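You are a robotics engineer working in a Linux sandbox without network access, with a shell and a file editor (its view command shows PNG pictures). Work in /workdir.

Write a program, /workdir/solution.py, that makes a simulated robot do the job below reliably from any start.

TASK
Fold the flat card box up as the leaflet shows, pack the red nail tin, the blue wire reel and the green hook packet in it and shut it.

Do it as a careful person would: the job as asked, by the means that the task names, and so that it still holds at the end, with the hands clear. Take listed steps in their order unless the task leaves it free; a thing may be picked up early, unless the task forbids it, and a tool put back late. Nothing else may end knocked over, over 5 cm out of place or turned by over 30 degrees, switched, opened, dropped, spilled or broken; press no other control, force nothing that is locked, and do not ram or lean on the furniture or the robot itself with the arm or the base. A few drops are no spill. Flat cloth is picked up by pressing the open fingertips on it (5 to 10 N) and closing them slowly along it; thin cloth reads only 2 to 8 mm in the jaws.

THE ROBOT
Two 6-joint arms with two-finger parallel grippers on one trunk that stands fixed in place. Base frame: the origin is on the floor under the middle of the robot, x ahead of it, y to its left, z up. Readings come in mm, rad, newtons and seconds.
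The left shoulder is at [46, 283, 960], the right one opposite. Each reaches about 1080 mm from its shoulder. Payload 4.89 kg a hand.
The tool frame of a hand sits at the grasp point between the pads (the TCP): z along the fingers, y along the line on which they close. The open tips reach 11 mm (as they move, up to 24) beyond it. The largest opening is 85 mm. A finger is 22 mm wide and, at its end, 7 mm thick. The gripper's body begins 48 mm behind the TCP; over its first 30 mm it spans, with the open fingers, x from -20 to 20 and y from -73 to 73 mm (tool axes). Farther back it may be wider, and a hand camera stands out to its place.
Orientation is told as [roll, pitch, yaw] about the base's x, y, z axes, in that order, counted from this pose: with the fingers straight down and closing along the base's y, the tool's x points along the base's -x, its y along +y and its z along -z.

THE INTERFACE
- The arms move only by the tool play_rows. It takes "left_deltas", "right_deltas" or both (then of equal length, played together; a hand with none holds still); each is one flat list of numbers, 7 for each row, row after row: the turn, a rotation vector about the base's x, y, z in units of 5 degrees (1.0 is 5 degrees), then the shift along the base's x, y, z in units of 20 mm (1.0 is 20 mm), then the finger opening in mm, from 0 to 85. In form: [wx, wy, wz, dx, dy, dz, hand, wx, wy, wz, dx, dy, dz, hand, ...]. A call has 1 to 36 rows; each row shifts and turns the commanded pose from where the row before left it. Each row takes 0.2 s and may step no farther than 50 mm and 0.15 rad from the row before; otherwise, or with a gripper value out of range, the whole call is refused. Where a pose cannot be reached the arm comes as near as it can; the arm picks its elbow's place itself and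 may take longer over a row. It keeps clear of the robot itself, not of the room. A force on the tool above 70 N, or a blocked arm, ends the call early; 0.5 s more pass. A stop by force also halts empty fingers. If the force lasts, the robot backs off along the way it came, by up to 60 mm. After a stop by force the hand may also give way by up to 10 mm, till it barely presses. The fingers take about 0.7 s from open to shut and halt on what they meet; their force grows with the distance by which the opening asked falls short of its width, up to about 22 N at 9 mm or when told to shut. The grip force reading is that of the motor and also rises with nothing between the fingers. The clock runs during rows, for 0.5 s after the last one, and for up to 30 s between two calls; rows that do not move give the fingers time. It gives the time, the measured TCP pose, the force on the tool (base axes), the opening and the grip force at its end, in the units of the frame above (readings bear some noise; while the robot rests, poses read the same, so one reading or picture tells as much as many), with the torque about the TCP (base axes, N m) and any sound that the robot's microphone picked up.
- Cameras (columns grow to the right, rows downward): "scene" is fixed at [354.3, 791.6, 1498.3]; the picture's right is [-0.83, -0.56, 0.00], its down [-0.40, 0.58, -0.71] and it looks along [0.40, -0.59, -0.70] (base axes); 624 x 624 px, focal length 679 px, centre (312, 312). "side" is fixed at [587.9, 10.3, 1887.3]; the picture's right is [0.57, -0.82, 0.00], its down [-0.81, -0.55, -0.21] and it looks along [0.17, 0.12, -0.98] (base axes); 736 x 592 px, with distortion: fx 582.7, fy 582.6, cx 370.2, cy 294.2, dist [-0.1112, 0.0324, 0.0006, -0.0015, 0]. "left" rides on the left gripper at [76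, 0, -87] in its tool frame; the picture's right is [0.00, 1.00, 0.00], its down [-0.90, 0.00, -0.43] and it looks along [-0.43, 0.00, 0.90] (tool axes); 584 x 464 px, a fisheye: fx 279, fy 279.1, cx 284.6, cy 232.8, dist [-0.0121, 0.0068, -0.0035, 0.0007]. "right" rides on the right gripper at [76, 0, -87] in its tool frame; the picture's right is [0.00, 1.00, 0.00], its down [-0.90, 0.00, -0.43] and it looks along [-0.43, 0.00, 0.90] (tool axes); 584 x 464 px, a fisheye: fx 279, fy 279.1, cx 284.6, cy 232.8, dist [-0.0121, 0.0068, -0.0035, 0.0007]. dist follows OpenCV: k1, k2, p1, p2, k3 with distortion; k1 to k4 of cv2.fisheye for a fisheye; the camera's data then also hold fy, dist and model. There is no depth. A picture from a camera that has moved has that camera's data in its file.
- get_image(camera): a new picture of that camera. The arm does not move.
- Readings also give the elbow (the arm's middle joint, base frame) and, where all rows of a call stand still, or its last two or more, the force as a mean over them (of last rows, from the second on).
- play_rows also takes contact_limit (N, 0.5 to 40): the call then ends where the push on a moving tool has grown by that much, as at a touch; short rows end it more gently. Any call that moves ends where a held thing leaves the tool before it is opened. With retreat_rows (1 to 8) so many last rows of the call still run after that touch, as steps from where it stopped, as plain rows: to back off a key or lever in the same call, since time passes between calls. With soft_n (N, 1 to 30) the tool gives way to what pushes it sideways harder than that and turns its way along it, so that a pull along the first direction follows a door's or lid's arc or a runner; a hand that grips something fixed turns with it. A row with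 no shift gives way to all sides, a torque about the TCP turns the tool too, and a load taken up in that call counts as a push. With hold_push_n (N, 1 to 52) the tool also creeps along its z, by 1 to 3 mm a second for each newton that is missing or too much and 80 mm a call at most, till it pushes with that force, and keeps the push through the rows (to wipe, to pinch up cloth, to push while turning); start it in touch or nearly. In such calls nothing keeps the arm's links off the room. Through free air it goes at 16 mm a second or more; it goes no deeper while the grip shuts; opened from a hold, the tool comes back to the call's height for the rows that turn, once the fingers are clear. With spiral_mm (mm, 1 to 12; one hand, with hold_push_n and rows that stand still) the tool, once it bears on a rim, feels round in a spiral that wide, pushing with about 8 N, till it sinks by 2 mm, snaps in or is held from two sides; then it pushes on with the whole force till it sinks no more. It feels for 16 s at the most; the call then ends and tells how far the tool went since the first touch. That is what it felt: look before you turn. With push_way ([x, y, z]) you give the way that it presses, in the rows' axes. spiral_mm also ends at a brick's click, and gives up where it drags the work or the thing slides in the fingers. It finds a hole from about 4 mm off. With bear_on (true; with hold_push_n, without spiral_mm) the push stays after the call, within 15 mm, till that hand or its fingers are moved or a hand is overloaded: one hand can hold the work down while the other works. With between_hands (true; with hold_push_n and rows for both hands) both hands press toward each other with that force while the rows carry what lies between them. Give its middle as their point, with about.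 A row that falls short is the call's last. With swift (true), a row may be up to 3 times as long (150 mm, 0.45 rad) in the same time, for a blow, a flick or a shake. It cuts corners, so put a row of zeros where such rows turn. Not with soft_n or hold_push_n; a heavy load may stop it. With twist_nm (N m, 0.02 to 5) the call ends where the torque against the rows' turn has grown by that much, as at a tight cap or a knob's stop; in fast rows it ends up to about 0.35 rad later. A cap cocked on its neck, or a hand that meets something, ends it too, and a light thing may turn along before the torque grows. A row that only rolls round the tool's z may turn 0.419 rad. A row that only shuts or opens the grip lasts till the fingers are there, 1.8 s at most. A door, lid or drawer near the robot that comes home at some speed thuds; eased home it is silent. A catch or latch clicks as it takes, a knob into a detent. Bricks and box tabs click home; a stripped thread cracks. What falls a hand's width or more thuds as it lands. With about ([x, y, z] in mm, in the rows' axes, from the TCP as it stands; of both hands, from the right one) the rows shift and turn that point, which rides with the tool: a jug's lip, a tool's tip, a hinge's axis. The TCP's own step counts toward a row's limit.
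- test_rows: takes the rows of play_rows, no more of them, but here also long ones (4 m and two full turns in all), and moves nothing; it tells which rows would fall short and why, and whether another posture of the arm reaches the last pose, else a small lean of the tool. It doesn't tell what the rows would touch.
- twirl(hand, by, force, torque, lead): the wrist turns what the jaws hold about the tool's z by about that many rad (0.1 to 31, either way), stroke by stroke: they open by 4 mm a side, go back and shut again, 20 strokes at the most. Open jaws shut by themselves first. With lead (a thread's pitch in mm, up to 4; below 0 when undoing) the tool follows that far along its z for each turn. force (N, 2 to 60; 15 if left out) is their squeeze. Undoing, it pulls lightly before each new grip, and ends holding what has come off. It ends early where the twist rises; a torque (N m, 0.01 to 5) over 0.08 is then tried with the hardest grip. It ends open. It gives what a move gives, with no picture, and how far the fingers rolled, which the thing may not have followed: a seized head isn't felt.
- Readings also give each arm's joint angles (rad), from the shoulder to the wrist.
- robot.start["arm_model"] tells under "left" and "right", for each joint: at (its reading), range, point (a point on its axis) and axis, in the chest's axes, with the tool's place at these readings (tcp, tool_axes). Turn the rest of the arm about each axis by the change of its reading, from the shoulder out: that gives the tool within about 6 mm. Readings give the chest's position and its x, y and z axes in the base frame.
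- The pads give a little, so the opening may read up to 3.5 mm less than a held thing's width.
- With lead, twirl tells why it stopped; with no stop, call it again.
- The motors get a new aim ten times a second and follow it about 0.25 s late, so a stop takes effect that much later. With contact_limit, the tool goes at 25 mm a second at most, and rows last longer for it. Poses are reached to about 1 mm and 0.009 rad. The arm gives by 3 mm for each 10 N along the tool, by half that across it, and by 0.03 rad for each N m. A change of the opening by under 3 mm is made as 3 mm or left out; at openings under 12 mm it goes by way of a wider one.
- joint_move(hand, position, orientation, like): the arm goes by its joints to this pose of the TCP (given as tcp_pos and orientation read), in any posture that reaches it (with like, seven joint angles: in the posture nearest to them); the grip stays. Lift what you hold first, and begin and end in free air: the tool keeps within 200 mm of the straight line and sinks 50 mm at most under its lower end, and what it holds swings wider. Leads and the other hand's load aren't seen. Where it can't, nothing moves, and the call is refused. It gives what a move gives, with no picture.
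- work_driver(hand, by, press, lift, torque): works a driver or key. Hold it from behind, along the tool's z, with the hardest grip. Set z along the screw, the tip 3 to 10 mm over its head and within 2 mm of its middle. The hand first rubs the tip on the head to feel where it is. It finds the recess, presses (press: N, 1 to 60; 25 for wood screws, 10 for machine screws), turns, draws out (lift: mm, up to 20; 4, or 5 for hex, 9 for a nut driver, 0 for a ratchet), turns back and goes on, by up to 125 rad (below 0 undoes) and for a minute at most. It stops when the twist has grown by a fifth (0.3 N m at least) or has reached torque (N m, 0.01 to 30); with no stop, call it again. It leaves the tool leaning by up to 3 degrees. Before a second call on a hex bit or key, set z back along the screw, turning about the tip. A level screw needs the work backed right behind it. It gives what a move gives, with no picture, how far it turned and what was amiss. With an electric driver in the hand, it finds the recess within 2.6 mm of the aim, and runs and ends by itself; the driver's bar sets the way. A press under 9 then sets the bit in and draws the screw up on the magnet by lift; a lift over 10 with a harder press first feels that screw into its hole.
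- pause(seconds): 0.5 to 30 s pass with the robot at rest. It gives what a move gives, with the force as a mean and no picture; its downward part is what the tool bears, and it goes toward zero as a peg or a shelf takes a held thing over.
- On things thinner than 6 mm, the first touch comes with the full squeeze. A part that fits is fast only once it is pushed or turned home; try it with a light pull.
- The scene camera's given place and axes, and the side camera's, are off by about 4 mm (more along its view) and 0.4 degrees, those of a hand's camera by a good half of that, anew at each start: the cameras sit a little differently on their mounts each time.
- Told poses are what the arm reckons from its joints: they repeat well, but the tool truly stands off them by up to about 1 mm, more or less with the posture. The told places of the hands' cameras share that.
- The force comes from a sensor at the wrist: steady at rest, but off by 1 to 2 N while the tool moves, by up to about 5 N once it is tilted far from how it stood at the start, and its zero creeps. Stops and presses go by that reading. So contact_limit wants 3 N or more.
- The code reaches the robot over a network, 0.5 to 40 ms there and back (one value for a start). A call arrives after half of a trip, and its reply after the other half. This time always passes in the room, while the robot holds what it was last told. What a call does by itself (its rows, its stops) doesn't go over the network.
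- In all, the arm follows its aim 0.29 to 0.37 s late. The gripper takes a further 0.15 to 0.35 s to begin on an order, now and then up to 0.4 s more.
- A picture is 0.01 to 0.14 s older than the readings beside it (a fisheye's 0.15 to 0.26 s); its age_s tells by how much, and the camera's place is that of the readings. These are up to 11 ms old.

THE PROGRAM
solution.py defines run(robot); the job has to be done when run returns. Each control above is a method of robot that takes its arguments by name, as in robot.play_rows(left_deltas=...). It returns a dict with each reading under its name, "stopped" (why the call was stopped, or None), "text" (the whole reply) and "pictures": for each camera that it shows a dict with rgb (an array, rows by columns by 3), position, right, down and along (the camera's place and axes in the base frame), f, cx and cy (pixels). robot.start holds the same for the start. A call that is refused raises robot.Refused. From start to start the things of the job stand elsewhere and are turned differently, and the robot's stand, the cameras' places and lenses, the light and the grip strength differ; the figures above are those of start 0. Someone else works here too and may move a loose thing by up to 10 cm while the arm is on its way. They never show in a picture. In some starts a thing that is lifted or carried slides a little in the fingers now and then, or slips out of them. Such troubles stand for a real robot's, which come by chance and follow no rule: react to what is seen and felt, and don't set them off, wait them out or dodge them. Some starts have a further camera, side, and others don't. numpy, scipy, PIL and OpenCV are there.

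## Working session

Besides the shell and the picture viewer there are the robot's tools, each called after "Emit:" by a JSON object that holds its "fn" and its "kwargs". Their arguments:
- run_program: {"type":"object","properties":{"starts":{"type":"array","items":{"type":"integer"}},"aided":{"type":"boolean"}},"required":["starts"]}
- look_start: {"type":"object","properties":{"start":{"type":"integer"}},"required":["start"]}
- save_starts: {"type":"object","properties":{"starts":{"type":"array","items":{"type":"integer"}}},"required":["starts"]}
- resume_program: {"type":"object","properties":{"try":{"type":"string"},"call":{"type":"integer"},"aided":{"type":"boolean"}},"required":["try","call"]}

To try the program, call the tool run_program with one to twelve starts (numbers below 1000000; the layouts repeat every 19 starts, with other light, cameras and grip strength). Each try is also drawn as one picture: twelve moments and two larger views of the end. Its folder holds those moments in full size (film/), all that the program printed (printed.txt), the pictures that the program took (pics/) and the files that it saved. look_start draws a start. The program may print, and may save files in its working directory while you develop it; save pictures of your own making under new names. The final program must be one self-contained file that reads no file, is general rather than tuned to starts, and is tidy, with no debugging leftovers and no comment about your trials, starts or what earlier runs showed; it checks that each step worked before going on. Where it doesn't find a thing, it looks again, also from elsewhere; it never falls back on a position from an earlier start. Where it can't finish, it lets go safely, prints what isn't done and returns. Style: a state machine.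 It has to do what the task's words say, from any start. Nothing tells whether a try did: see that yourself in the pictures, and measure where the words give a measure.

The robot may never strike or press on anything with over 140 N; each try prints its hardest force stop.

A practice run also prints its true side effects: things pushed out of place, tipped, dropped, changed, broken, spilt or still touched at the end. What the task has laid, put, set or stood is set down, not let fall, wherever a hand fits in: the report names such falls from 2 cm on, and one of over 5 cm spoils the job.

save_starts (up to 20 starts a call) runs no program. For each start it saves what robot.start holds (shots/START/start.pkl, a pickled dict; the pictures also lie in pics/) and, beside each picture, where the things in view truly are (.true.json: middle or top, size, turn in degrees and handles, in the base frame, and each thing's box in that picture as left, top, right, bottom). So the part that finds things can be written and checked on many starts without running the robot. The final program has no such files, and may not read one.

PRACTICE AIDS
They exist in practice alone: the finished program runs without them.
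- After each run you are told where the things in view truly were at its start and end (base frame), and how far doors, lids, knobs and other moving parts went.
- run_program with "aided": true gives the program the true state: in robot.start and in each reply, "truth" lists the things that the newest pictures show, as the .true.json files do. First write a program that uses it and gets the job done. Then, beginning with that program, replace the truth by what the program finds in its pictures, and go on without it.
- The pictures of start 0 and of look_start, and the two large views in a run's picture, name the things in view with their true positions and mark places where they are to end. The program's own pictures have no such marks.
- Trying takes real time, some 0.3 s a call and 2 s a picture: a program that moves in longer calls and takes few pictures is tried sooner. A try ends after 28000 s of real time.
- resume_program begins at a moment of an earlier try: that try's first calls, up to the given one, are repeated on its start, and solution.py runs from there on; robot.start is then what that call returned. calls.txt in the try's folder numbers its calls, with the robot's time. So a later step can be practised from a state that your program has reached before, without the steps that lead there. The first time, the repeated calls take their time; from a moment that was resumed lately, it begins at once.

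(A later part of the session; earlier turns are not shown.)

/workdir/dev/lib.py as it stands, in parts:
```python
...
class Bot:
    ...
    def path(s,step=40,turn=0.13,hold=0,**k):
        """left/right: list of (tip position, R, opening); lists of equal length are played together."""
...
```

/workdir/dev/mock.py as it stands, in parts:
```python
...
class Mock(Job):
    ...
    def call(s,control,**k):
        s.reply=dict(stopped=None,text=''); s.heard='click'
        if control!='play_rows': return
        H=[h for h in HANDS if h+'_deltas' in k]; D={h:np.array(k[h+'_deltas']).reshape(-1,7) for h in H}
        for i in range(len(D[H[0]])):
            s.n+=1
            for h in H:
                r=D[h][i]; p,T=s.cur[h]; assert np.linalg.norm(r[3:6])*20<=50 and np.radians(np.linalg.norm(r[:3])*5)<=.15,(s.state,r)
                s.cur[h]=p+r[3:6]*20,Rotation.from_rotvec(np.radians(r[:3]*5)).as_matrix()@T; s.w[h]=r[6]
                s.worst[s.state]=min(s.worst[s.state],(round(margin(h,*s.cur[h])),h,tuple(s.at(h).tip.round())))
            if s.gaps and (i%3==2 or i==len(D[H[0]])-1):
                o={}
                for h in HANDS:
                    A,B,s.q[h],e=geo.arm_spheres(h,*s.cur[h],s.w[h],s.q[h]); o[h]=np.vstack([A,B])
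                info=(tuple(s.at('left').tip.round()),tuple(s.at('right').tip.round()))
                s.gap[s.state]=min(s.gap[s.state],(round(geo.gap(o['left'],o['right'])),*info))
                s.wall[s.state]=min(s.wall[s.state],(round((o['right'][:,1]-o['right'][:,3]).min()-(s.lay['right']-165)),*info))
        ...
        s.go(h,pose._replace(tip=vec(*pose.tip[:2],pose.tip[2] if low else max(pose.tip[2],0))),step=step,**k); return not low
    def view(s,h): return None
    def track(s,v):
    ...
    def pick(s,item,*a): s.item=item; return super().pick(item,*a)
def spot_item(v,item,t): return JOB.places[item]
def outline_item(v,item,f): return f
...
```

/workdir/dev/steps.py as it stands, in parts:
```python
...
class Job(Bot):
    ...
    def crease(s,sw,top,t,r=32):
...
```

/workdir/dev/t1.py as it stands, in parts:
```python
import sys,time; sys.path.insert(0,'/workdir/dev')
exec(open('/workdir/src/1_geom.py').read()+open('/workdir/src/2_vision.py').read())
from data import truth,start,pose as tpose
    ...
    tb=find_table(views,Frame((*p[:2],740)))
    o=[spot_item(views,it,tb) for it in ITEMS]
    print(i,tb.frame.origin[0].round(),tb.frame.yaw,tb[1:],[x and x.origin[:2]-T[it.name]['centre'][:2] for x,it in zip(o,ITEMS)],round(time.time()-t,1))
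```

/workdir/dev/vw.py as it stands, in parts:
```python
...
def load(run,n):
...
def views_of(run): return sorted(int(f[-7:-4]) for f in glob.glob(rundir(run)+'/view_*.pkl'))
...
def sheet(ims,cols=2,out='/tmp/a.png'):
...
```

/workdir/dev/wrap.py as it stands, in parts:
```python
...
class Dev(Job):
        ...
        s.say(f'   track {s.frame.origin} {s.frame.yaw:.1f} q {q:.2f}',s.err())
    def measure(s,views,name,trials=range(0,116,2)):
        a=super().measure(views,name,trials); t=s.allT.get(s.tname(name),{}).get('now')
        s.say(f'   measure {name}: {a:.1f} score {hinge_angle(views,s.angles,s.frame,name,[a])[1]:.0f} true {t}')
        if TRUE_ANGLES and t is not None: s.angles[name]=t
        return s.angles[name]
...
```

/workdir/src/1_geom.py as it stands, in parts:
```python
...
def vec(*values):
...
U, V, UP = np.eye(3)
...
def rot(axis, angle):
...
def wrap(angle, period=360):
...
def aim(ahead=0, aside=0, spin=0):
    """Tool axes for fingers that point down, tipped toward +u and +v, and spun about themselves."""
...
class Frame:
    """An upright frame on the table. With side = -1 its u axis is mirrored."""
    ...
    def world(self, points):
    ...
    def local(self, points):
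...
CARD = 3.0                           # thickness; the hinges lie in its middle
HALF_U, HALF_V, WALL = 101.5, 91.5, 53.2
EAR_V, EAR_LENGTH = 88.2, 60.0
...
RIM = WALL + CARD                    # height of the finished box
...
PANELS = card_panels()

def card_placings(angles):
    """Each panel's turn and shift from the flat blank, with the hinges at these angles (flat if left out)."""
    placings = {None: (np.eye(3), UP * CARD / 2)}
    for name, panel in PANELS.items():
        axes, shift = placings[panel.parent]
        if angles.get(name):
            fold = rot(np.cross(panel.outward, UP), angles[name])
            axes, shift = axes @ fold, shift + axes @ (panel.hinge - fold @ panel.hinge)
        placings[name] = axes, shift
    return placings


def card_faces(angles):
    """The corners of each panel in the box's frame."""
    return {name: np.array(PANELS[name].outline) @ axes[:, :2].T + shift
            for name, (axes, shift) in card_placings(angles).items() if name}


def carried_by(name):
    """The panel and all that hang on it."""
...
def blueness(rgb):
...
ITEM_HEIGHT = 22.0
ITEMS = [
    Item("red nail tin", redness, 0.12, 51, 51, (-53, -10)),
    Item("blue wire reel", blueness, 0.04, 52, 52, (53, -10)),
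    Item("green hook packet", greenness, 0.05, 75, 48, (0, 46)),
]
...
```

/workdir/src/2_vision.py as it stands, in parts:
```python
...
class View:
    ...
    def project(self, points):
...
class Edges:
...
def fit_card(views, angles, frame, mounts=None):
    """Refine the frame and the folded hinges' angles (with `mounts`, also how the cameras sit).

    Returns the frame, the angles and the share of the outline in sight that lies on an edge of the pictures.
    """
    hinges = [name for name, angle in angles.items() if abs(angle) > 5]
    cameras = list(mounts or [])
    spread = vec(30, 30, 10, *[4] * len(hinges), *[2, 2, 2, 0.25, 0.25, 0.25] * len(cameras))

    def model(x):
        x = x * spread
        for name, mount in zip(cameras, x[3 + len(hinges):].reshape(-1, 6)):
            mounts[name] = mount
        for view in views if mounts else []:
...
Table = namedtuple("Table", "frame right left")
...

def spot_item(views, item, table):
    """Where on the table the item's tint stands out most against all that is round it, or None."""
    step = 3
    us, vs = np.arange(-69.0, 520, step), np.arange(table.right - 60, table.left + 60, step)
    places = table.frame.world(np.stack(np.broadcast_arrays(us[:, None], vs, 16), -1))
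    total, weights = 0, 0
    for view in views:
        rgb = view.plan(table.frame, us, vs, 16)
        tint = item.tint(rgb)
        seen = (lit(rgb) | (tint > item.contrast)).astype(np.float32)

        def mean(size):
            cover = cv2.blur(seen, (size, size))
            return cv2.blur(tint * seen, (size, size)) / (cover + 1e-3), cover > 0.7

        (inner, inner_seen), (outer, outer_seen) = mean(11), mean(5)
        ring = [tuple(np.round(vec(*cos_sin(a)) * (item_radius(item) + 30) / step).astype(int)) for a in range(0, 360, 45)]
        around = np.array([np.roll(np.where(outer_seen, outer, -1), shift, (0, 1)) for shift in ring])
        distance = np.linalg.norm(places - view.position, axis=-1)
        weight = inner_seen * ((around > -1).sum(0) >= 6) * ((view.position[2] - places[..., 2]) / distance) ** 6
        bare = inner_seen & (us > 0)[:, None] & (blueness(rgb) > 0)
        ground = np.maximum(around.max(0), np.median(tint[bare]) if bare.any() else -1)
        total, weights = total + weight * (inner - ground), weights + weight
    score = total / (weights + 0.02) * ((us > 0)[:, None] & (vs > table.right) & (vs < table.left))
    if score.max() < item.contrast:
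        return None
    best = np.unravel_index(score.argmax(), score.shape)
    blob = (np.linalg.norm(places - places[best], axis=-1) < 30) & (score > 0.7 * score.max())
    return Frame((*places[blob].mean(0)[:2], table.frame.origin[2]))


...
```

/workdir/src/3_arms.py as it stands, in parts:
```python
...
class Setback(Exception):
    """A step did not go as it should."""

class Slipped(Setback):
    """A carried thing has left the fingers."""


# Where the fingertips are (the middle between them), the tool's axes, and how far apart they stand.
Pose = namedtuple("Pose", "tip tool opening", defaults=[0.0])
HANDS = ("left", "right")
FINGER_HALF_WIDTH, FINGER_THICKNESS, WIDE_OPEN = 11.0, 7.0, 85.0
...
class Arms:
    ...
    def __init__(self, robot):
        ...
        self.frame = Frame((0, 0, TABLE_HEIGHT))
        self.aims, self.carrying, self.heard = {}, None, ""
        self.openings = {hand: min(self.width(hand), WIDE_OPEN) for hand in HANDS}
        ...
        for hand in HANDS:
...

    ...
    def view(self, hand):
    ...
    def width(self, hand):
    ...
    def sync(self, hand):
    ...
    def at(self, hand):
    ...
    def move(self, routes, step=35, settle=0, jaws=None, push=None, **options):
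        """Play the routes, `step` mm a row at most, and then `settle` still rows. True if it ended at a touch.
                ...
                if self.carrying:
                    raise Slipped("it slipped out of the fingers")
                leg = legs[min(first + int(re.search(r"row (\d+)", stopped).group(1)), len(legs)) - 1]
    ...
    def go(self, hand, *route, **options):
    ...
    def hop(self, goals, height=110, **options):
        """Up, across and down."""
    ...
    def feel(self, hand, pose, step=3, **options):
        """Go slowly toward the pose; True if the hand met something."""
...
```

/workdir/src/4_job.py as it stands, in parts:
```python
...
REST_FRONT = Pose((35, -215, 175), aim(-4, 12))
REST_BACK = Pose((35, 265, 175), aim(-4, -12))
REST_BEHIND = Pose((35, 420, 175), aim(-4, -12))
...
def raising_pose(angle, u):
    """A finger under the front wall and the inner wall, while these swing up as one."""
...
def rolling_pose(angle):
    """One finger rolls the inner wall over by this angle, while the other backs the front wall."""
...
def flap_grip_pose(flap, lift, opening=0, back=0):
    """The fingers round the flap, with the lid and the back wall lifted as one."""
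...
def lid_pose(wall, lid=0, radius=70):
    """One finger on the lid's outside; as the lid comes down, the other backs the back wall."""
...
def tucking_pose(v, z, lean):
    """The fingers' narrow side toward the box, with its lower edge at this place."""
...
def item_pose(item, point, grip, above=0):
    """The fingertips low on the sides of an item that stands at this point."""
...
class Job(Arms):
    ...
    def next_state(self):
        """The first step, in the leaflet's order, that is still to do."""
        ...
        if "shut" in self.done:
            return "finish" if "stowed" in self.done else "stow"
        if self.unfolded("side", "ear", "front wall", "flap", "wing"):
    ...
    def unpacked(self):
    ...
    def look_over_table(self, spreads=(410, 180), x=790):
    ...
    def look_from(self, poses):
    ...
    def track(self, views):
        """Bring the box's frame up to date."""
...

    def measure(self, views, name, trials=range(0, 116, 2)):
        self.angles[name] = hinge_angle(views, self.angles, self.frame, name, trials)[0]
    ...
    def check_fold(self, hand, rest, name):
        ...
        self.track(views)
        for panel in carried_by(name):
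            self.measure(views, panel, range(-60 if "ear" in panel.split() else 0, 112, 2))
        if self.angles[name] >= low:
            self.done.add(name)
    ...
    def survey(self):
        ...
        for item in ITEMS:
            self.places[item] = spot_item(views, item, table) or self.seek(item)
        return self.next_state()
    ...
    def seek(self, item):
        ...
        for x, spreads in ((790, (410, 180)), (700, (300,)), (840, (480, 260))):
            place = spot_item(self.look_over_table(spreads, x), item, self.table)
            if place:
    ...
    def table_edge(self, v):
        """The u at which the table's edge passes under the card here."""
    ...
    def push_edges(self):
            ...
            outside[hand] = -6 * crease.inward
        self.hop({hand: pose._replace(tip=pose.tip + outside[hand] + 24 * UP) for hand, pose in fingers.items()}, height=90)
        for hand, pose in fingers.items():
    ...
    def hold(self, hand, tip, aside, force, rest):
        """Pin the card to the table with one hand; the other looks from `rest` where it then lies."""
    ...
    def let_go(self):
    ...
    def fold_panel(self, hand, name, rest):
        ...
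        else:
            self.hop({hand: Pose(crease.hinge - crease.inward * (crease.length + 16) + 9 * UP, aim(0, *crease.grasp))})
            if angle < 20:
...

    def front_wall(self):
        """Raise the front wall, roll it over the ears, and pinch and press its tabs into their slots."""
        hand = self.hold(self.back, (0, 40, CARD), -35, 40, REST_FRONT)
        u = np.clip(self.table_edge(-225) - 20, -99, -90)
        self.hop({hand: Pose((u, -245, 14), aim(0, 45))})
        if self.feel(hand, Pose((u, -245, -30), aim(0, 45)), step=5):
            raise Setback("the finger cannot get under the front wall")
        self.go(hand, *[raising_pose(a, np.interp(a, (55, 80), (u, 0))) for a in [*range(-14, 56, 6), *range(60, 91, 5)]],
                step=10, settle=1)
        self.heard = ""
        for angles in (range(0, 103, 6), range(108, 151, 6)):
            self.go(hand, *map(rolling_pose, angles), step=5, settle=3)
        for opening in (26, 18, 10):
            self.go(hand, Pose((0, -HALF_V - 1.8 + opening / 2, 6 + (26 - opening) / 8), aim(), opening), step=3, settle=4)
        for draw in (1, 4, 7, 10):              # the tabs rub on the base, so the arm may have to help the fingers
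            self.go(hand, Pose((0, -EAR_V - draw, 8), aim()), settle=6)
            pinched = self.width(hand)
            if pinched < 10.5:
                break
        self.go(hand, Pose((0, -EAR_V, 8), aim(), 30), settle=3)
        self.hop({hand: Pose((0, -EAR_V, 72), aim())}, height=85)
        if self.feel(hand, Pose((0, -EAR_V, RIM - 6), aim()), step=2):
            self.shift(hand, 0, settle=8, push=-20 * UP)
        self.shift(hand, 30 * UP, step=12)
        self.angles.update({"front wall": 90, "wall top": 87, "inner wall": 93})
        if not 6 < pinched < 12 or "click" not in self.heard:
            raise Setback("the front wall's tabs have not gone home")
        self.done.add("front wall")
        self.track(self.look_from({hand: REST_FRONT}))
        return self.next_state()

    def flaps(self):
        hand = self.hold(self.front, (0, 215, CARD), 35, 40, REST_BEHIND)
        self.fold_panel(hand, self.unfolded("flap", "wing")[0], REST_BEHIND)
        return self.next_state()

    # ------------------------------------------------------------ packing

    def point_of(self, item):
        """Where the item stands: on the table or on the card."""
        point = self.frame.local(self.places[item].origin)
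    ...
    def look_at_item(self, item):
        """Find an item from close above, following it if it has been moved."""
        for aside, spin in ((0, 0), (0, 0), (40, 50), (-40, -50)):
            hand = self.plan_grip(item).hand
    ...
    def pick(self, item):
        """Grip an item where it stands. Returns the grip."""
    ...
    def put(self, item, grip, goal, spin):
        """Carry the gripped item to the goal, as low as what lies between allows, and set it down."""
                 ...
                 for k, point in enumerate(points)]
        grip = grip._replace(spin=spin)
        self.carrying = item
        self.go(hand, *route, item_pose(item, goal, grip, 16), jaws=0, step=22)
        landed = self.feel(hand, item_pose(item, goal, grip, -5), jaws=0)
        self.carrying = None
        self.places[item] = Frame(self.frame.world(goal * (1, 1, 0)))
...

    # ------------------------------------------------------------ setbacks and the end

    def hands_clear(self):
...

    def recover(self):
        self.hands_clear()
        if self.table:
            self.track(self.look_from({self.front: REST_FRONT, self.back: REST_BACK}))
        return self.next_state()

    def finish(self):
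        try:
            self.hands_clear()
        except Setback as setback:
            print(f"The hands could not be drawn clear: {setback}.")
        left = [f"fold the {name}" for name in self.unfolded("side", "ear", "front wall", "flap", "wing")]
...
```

```bash
cd /workdir; ls runs/036_start4/view_2[45]*; cat > /tmp/q.py <<'E'
import sys; sys.path.insert(0,'/workdir/dev')
from vw import *
ims=[]
for n in (244,247,250,253):
    d=load('36_4',n); t=d['job']['table']; tb=Table(Frame(*t[0]),*t[1:]); v=d['view']
    it=ITEMS[1]; p=spot_item([v],it._replace(contrast=-1),tb); c=np.array(d['allT'][it.name]['centre'],float); c[2]+=8
    px=v.project(c[None])[0].astype(int); rgb=v.rgb[px[1]-12:px[1]+12,px[0]-12:px[0]+12].reshape(-1,3).mean(0)
    print(n,p and p.origin,c,rgb,blueness(rgb)); ims.append(np.asarray(v.data['rgb']))
sheet(ims)
E
python3 /tmp/q.py
```

```text
runs/036_start4/view_244.pkl
runs/036_start4/view_247.pkl
runs/036_start4/view_250.pkl
runs/036_start4/view_253.pkl
runs/036_start4/view_255.pkl
runs/036_start4/view_256.pkl
runs/036_start4/view_259.pkl
244 [732.5 -40.1 740.3] [730. -42. 762.] [21.  23.4 25. ] 0.06510847
247 [732.4 -40.  740.3] [730. -42. 762.] [21.5 24.3 25.7] 0.067198955
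250 [734.4 -42.2 740.3] [730. -42. 762.] [23.1 25.8 27.2] 0.06280846
253 [733.8 -43.9 740.3] [730. -42. 762.] [103.6 116.3 133.5] 0.11835472
```

View /tmp/a.png

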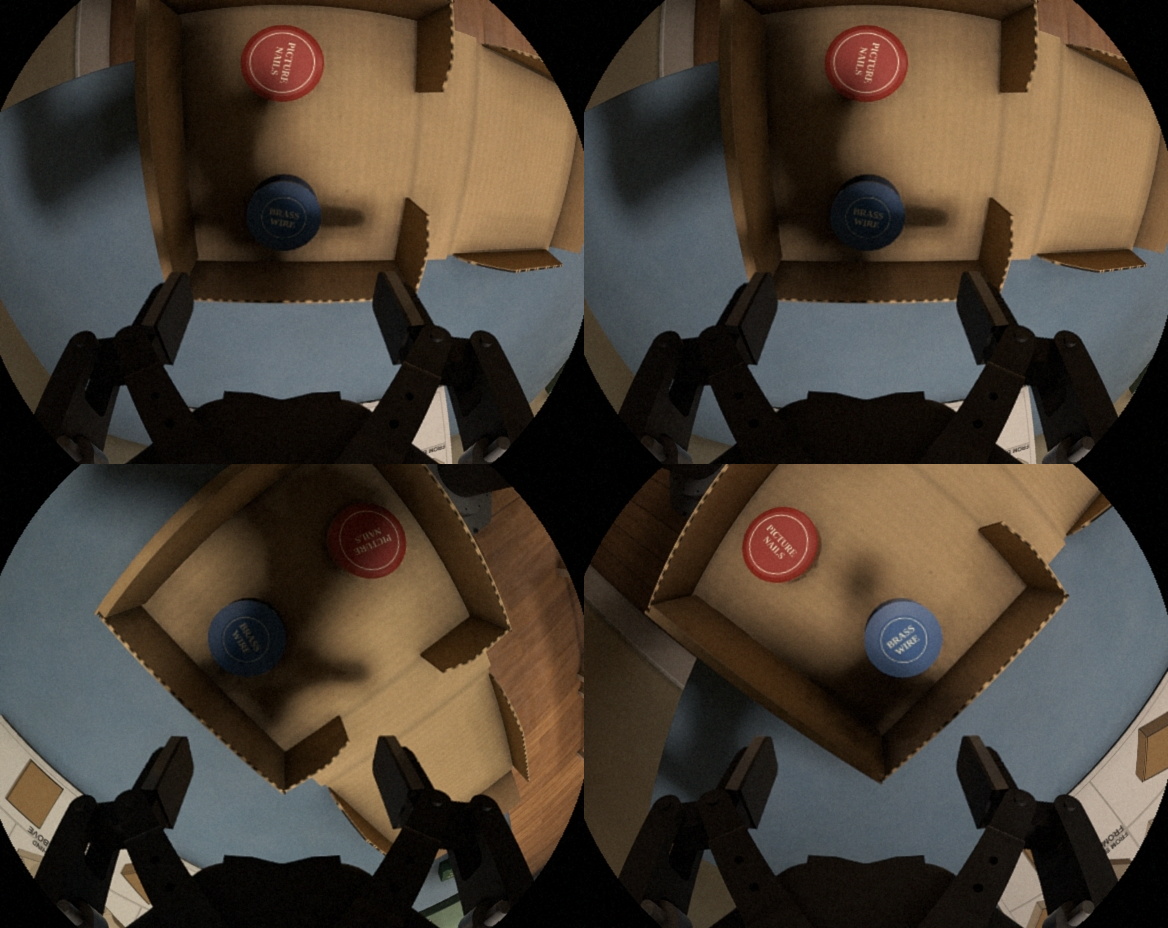

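```bash
cd /workdir; cat > dev/ed.py <<'E'
G='/workdir/src/1_geom.py'; VI='/workdir/src/2_vision.py'; A='/workdir/src/3_arms.py'; J='/workdir/src/4_job.py'; W='/workdir/dev/wrap.py'
def sub(f,a,b,n=1):
    s=open(f).read(); assert s.count(a)>=1,(f,a); open(f,'w').write(s.replace(a,b) if n==0 else s.replace(a,b,n))
def between(f,a,b,new):
    s=open(f).read(); i=s.index(a); j=s.index(b,i); open(f,'w').write(s[:i]+new+s[j:])
E
PYTHONPATH=dev python3 - <<'E'
from ed import *
between(G,'def card_placings','def card_faces','''def card_placings(angles):
    """Each panel's turn and shift from the flat blank, with the hinges at these angles.

    A hinge that is not named lies flat. One whose angle is None is left out, with all that hangs on it.
    """
    placings = {None: (np.eye(3), UP * CARD / 2)}
    for name, panel in PANELS.items():
        if panel.parent in placings and angles.get(name, 0) is not None:
            axes, shift = placings[panel.parent]
            fold = rot(np.cross(panel.outward, UP), angles[name]) if angles.get(name) else np.eye(3)
            placings[name] = axes @ fold, shift + axes @ (panel.hinge - fold @ panel.hinge)
    return placings


''')
sub(VI,'if abs(angle) > 5]','if angle and abs(angle) > 5]')
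sub(VI,'def spot_item(views, item, table):\n    """Where on the table the item','def spot_item(views, item, table, box):\n    """Where on the table or in the box the item')
sub(VI,'''    total, weights = 0, 0
''','''    in_box = (np.abs(box.local(places)[..., :2]) < (HALF_U, HALF_V)).all(-1)
    total, weights = 0, 0
''')
sub(VI,'''        ground = np.maximum(around.max(0), np.median(tint[bare]) if bare.any() else -1)
''','''        ground = np.maximum(around.max(0), np.where(in_box, -1, np.median(tint[bare]) if bare.any() else -1))
''')
sub(VI,'''* ((us > 0)[:, None] & (vs > table.right) & (vs < table.left))''','''* (in_box | (us > 0)[:, None] & (vs > table.right) & (vs < table.left))''')
sub(VI,'np.arange(-69.0, 520, step)','np.arange(-108.0, 520, step)')
between(A,'class Slipped','# Where the fingertips','')
sub(A,'''                    raise Slipped("it slipped out of the fingers")''','''                    self.carrying = False
                    raise Setback("the thing has slipped out of the fingers")''')
sub(A,'{}, None, ""','{}, False, ""')
sub(J,'spot_item(views, item, table) or','spot_item(views, item, table, frame) or')
sub(J,'item, self.table)','item, self.table, self.frame)',0)
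sub(J,'''        for panel in carried_by(name):
            self.measure(views, panel, range(-60 if "ear" in panel.split() else 0, 112, 2))
''','''        self.measure(views, name, range(-44 if name.endswith(" ear") else 0, 112, 2))
        for ear in carried_by(name)[1:]:        # folding a side far over bends its ears back
            self.measure(views, ear, range(-36, -11, 2) if self.angles[name] > 70 else [0])
''')
sub(J,'def measure(self, views, name, trials=range(0, 116, 2)):','def measure(self, views, name, trials):')
sub(J,'+ outside[hand] + 24 * UP)','+ outside[hand] + 32 * UP)')
sub(J,'(crease.length + 16) + 9 * UP, aim(0, *crease.grasp))})','(crease.length + 16) + 28 * UP, aim(0, *crease.grasp))})')
between(J,'    def front_wall(self):','    def flaps(self):','''    def front_wall(self):
        """Raise the front wall, roll it over the ears, and pinch and press its tabs into their slots."""
        hand = self.hold(self.back, (0, 40, CARD), -35, 40, REST_FRONT)
        again = self.bends["front wall"] > 0
        if again:
            pose = rolling_pose(64)
            self.hop({hand: pose._replace(tip=pose.tip - 65 * V)})
        else:
            self.raise_front_wall(hand)
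        self.bends["front wall"] += 1
        for angles in (range(66 if again else 0, 103, 6), range(108, 151, 6)):
            self.go(hand, *map(rolling_pose, angles), step=5, settle=3)
        if not self.pinch_front_wall(hand):
            raise Setback("the inner wall has not come down")
        for u in (0, -55, 55):
            self.press_front_wall(hand, u)
            if self.heard.count("click") >= 2:
                break
        if self.heard.count("click") < 2 and not again:
            raise Setback("the front wall's tabs have not clicked home")
        self.angles.update({"front wall": 90, "wall top": 87, "inner wall": 93})
        self.done.add("front wall")
        self.track(self.look_from({hand: REST_FRONT}))
        return self.next_state()

    def raise_front_wall(self, hand):
        """Get a finger under the corner that overhangs the table, and swing the whole strip upright."""
        u = np.clip(self.table_edge(-225) - 20, -99, -90)
        self.hop({hand: Pose((u, -245, 28), aim(0, 45))})
        if self.feel(hand, Pose((u, -245, -30), aim(0, 45)), step=5):
            raise Setback("the finger cannot get under the front wall")
        self.angles["front wall"], self.heard = None, ""
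        angles = [*range(-14, 56, 6), *range(60, 91, 5)]
        self.go(hand, *[raising_pose(a, np.interp(a, (55, 80), (u, 0))) for a in angles], step=10, settle=1)

    def pinch_front_wall(self, hand):
        """Squeeze the inner wall against the front wall. True if the two have come together."""
        for opening in (26, 18, 10):
            self.go(hand, Pose((0, -HALF_V - 1.8 + opening / 2, 6 + (26 - opening) / 8), aim(), opening), step=3, settle=4)
        for draw in (1, 4, 7, 10):              # the tabs rub on the base, so the arm may have to help the fingers
            self.go(hand, Pose((0, -EAR_V - draw, 8), aim()), settle=6)
            pinched = self.width(hand)
            if pinched < 10.5:
                break
        self.go(hand, Pose((0, -EAR_V, 8), aim(), 30), settle=3)
        return 6 < pinched < 12

    def press_front_wall(self, hand, u):
        self.hop({hand: Pose((u, -EAR_V, 72), aim())}, height=85)
        if not self.feel(hand, Pose((u, -EAR_V, RIM - 6), aim()), step=2) or self.at(hand).tip[2] > RIM + 8:
            raise Setback("the front wall has not stayed up")
        self.shift(hand, 0, settle=8, push=-20 * UP)
        self.shift(hand, 30 * UP, step=12)

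''')
sub(J,'((0, 0), (0, 0), (40, 50), (-40, -50))','((0, 0), (-40, -50), (40, 50), (0, 0))')
between(J,'        grip = grip._replace(spin=spin)\n','    # ------------------------------------------------------------ setbacks','''        route.append(item_pose(item, goal, grip._replace(spin=spin), min(12 + tops[-1], ITEM_HEIGHT + 4)))
        self.carrying = True
        try:
            self.go(hand, *route, jaws=0, step=22)
        finally:
            self.set_down(hand, item)
        self.look_at_item(item)

    def set_down(self, hand, item):
        """Lower the item till it touches, unless it has slipped out, and draw the fingers off it."""
        here = self.at(hand)
        below = here.tip * (1, 1, 0)
        self.places[item] = Frame(self.frame.world(below))
        if self.carrying:
            self.feel(hand, here._replace(tip=below), jaws=0)
            self.carrying = False
        self.shift(hand, 0, jaws=item.width + 14, settle=4)
        self.shift(hand, 75 * UP, jaws=item.width + 14, step=15)

    def note_packed(self, item):
        """An item is packed when it lies near its spot, where it leaves room for the others, the wings and the flap."""
        self.done.discard(item.name)
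        if np.abs(self.point_of(item)[:2] - item.spot).max() < 11:
            self.done.add(item.name)

    def pack(self):
        item = self.unpacked()[0]
        self.let_go()
        self.track(self.look_from({self.front: REST_FRONT, self.back: REST_BEHIND}))
        self.put(item, self.pick(item), vec(*item.spot, CARD), 0)
        self.note_packed(item)
        for other in ITEMS if not self.unpacked() else []:
            if other != item:
                self.look_at_item(other)
                self.note_packed(other)
        return self.next_state()

    # ------------------------------------------------------------ shutting

    def shut(self):
        """Bring the lid over, tuck its flap in behind the front wall, and press it level."""
        self.track(self.look_from({self.front: REST_FRONT, self.back: REST_BEHIND}))
        if not self.angles.get("back wall"):
            self.hold(self.front, (0, -84.5, RIM + 2), 45, 15, REST_BEHIND)
            if not self.bends["back wall"]:
                self.crease_back_wall(self.back)
            self.bring_lid_over(self.back)
            self.tuck_flap(self.front, self.back)
        self.press_lid(self.front, self.back)
        views = self.look_from({self.front: REST_FRONT, self.back: REST_BEHIND})
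        if any(self.shows_in_box(views, item) for item in ITEMS):
            self.angles["back wall"] = None
            raise Setback("the lid has sprung open")
        self.angles.update({"back wall": 88, "lid": 92, "flap": 88})
        close = self.look_from({self.back: Pose((35, 170, 110), aim(-4, -35))})
        self.track(views + close)
        if self.measure(close, "lid", range(55, 98)) > 85:
            self.done.add("shut")
        return self.next_state()

    def shows_in_box(self, views, item):
        place = spot_item(views, item, self.table, self.frame)
        return place is not None and np.linalg.norm(place.origin - self.places[item].origin) < 30

    def crease_back_wall(self, hand):
        """Swing the lid up by its flap and part of the way back, so that a finger fits under it."""
        flap = self.angles["flap"]
        self.hop({hand: flap_grip_pose(flap, 0, 40, 45)}, height=90)
        self.go(hand, flap_grip_pose(flap, 0, 40), step=15)
        self.go(hand, flap_grip_pose(flap, 0), settle=4)
        if not 1 < self.width(hand) < 6:
            raise Setback("the flap is not between the fingers")
        self.angles["back wall"] = None
        self.bends["back wall"] += 1
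        self.go(hand, *[flap_grip_pose(flap, a) for a in range(4, 81, 4)], settle=1)
        self.go(hand, *[flap_grip_pose(flap, a) for a in range(76, 31, -4)], flap_grip_pose(flap, 32, 36), settle=3)
        self.go(hand, flap_grip_pose(flap, 32, 36, 50), step=15)

    def bring_lid_over(self, hand):
        self.go(hand, Pose((0, 370, 220), aim(0, -10)), Pose((0, 375, 70), aim(0, -45)), lid_pose(16, 0, 158))
        self.go(hand, *[lid_pose(a, 0, np.interp(a, (60, 90), (158, 70))) for a in range(18, 91, 3)], step=15, settle=1)
        self.go(hand, *[lid_pose(90, a) for a in range(0, 49, 4)], step=15, settle=1)

    def tuck_flap(self, front, back):
        """One hand backs the front wall and then steers the flap in behind it, while the other lowers the lid."""
        self.holder = None
        self.go(front, Pose(self.at(front).tip + (0, -6, 20), aim(0, 45)), Pose((0, -150, 100), aim(0, 45)), step=10)
        self.sync(front)
        self.go(front, tucking_pose(-135, 90, 20), tucking_pose(-125, 45, 20), tucking_pose(-94, 45, 20), step=15, settle=1)
        self.go(back, *[lid_pose(90, a) for a in np.linspace(50, 68, 8)], step=8, settle=2)
        self.go(front, tucking_pose(-97, 45, 20), tucking_pose(-100, 64, 20),
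                *[tucking_pose(v, 62, np.interp(v, (-97, -76), (20, 10))) for v in range(-97, -75, 3)], step=8, settle=2)
        self.go(back, *[lid_pose(90, a) for a in np.linspace(69, 78, 8)], settle=2)
        self.move({back: [lid_pose(90, a) for a in np.linspace(79, 88, 8)],
                   front: [tucking_pose(v, 62, 10) for v in np.linspace(-76, -80, 8)]}, settle=2)
        self.go(front, tucking_pose(-100, 64, 10), tucking_pose(-110, 100, 10), step=8)

    def press_lid(self, front, back):
        """Press the lid's front edge down, and keep it there till the other hand is off."""
        above = 72 + 2.8 * max(88 - (self.angles.get("lid") or 90), 0)
        self.hop({front: tucking_pose(-58, above, 10)}, height=above + 23)
        self.go(front, tucking_pose(-58, RIM + 3, 10), step=2, settle=2)
        here = self.at(back)
        self.go(back, Pose(here.tip + (0, 12, 40), here.tool, WIDE_OPEN), step=6)
        self.hop({back: REST_BEHIND})
        self.shift(front, 30 * UP, step=6)

    def stow(self):
        """Slide the shut box back from the table's edge."""
        tool, way = aim(0, 10), self.table_edge(0) + HALF_U + 15
        self.hop({self.front: Pose((-HALF_U - 28, 0, 28), tool)})
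        self.go(self.front, Pose((-HALF_U - 12.5 + way, 0, 28), tool), step=5)
        self.shift(self.front, -15 * U, step=8)
        self.frame = Frame(self.frame.world(way * U), self.frame.yaw, self.frame.side)
        self.track(self.look_from({self.front: REST_FRONT, self.back: REST_BACK}))
        return self.next_state()

''')
sub(J,'''return "finish" if "stowed" in self.done else "stow"''','''return "stow" if self.table_edge(0) > -HALF_U else "finish"''')
between(J,'    def recover(self):','    def finish(self):','''    def recover(self):
        """Draw the hands clear and find the box and the items anew, each time from a little elsewhere."""
        self.hands_clear()
        if self.table:
            views = self.look_over_table(x=(720, 790, 755)[self.tries["recover"] % 3])
            self.track(views)
            for item in self.unpacked():
                self.places[item] = spot_item(views, item, self.table, self.frame) or self.places[item]
        return self.next_state()

''')
sub(J,'self.carrying = None','self.carrying = False',0)
sub(W,'def measure(s,views,name,trials=range(0,116,2)):','def measure(s,views,name,trials):')
sub('/workdir/dev/mock.py','def spot_item(v,item,t): return JOB.places[item]','def spot_item(v,item,t,b): return JOB.places[item] if JOB.state!="shut" else None')
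sub('/workdir/dev/mock.py',"s.heard='click'","s.heard='click click'")
sub('/workdir/dev/mock.py',"def view(s,h): return None","def view(s,h): return h")
sub('/workdir/dev/t1.py','spot_item(views,it,tb)','spot_item(views,it,tb,Frame((*p[:2],740),p[2]))')
E
python3 dev/mock.py g 16 0 2>&1 | cut -c1-330; sed -i 's/spot_item(\[v\],it._replace(contrast=-1),tb)/spot_item([v],it,tb,d["frame"])/' /tmp/q.py; python3 /tmp/q.py
```

```text
0 GAP {} WALL {} rows 2136
16 GAP {} WALL {'shut': '19 [  0 -84  50] [  0 375  70]'} rows 2356
244 [744.1 -31.6 740.3] [730. -42. 762.] [21.  23.4 25. ] 0.06510847
247 [746.8 -32.  740.3] [730. -42. 762.] [21.5 24.3 25.7] 0.067198955
250 None [730. -42. 762.] [23.1 25.8 27.2] 0.06280846
253 [734.  -38.1 740.3] [730. -42. 762.] [103.6 116.3 133.5] 0.11835472
```

```bash
cd /workdir; PYTHONPATH=dev python3 - <<'E'
from ed import *
sub(VI,'''        weight = inner_seen * ((around > -1).sum(0) >= 6) * ((view''','''        ringed = (around > -1).sum(0) >= np.where(in_box, 3, 6)
        weight = inner_seen * ringed * ((view''')
E
cat > dev/t5.py <<'E'
from vw import *
import re
for run in sys.argv[1:]:
    out=[]
    for n in views_of(run):
        d=load(run,n)
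        if d['state'] not in('pack','clear','shut') or d['camera'] not in HANDS: continue
        t=d['job']['table']; tb=Table(Frame(*t[0]),*t[1:]); v=d['view']
        for it in ITEMS:
            T=d['allT'].get(it.name); c=np.array(T['centre'],float); close=np.linalg.norm(c-v.position)<225 and it.name in d['T']
            if not close and d['state']!='shut': continue
            p=spot_item([v],it,tb,d['frame'])
            if d['state']=='shut': out.append(f'[{n}{it.name[0]} '+('-' if p is None else '%d'%np.linalg.norm(p.origin[:2]-c[:2]))+']'); continue
            if p is None: out.append(f'{n}{it.name[0]}:NONE'); continue
            o=outline_item([v],it,p); e=np.linalg.norm(p.origin[:2]-c[:2]),np.linalg.norm(o.origin[:2]-c[:2])
            if e[0]>8 or e[1]>2.2: out.append(f'{n}{it.name[0]}:{e[0]:.0f}/{e[1]:.1f}')
    print(run,*out)
E
cd dev; python3 t5.py 36_2 36_3 36_4 36_16
```

```text
36_2 243g:12/0.8 259g:12/1.3 262g:11/1.6 272g:12/1.0 [274r 3] [274b 5] [274g 10] [275r -] [275b 17] [275g 11] [281r -] [281b 18] [281g 8] [304r -] [304b -] [304g -] [305r -] [305b -] [305g -]
36_3 230g:13/1.4 240g:11/1.2 [242r 3] [242b 5] [242g 10] [243r -] [243b 17] [243g 11] [249r -] [249b 18] [249g 12] [273r -] [273b -] [273g -] [274r -] [274b -] [274g -]
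36_4 20r:NONE 228r:5/2.6 269g:12/1.7 [271r 3] [271b 6] [271g 5] [272r -] [272b 17] [272g 9] [278r -] [278b 17] [278g 9] [302r -] [302b -] [302g -] [303r -] [303b -] [303g -]
36_16 20r:12/0.9 33r:NONE 33b:10/0.8 43r:20/1.3 43b:9/1.6 255g:13/1.3 265g:13/0.6 [267r 4] [267b 5] [267g 10] [268r -] [268b 15] [268g 10] [274r -] [274b 16] [274g 10] [298r -] [298b -] [298g -] [299r -] [299b -] [299g -]
```

```bash
cd /workdir; ./D ""
```

```text
(no output)
```

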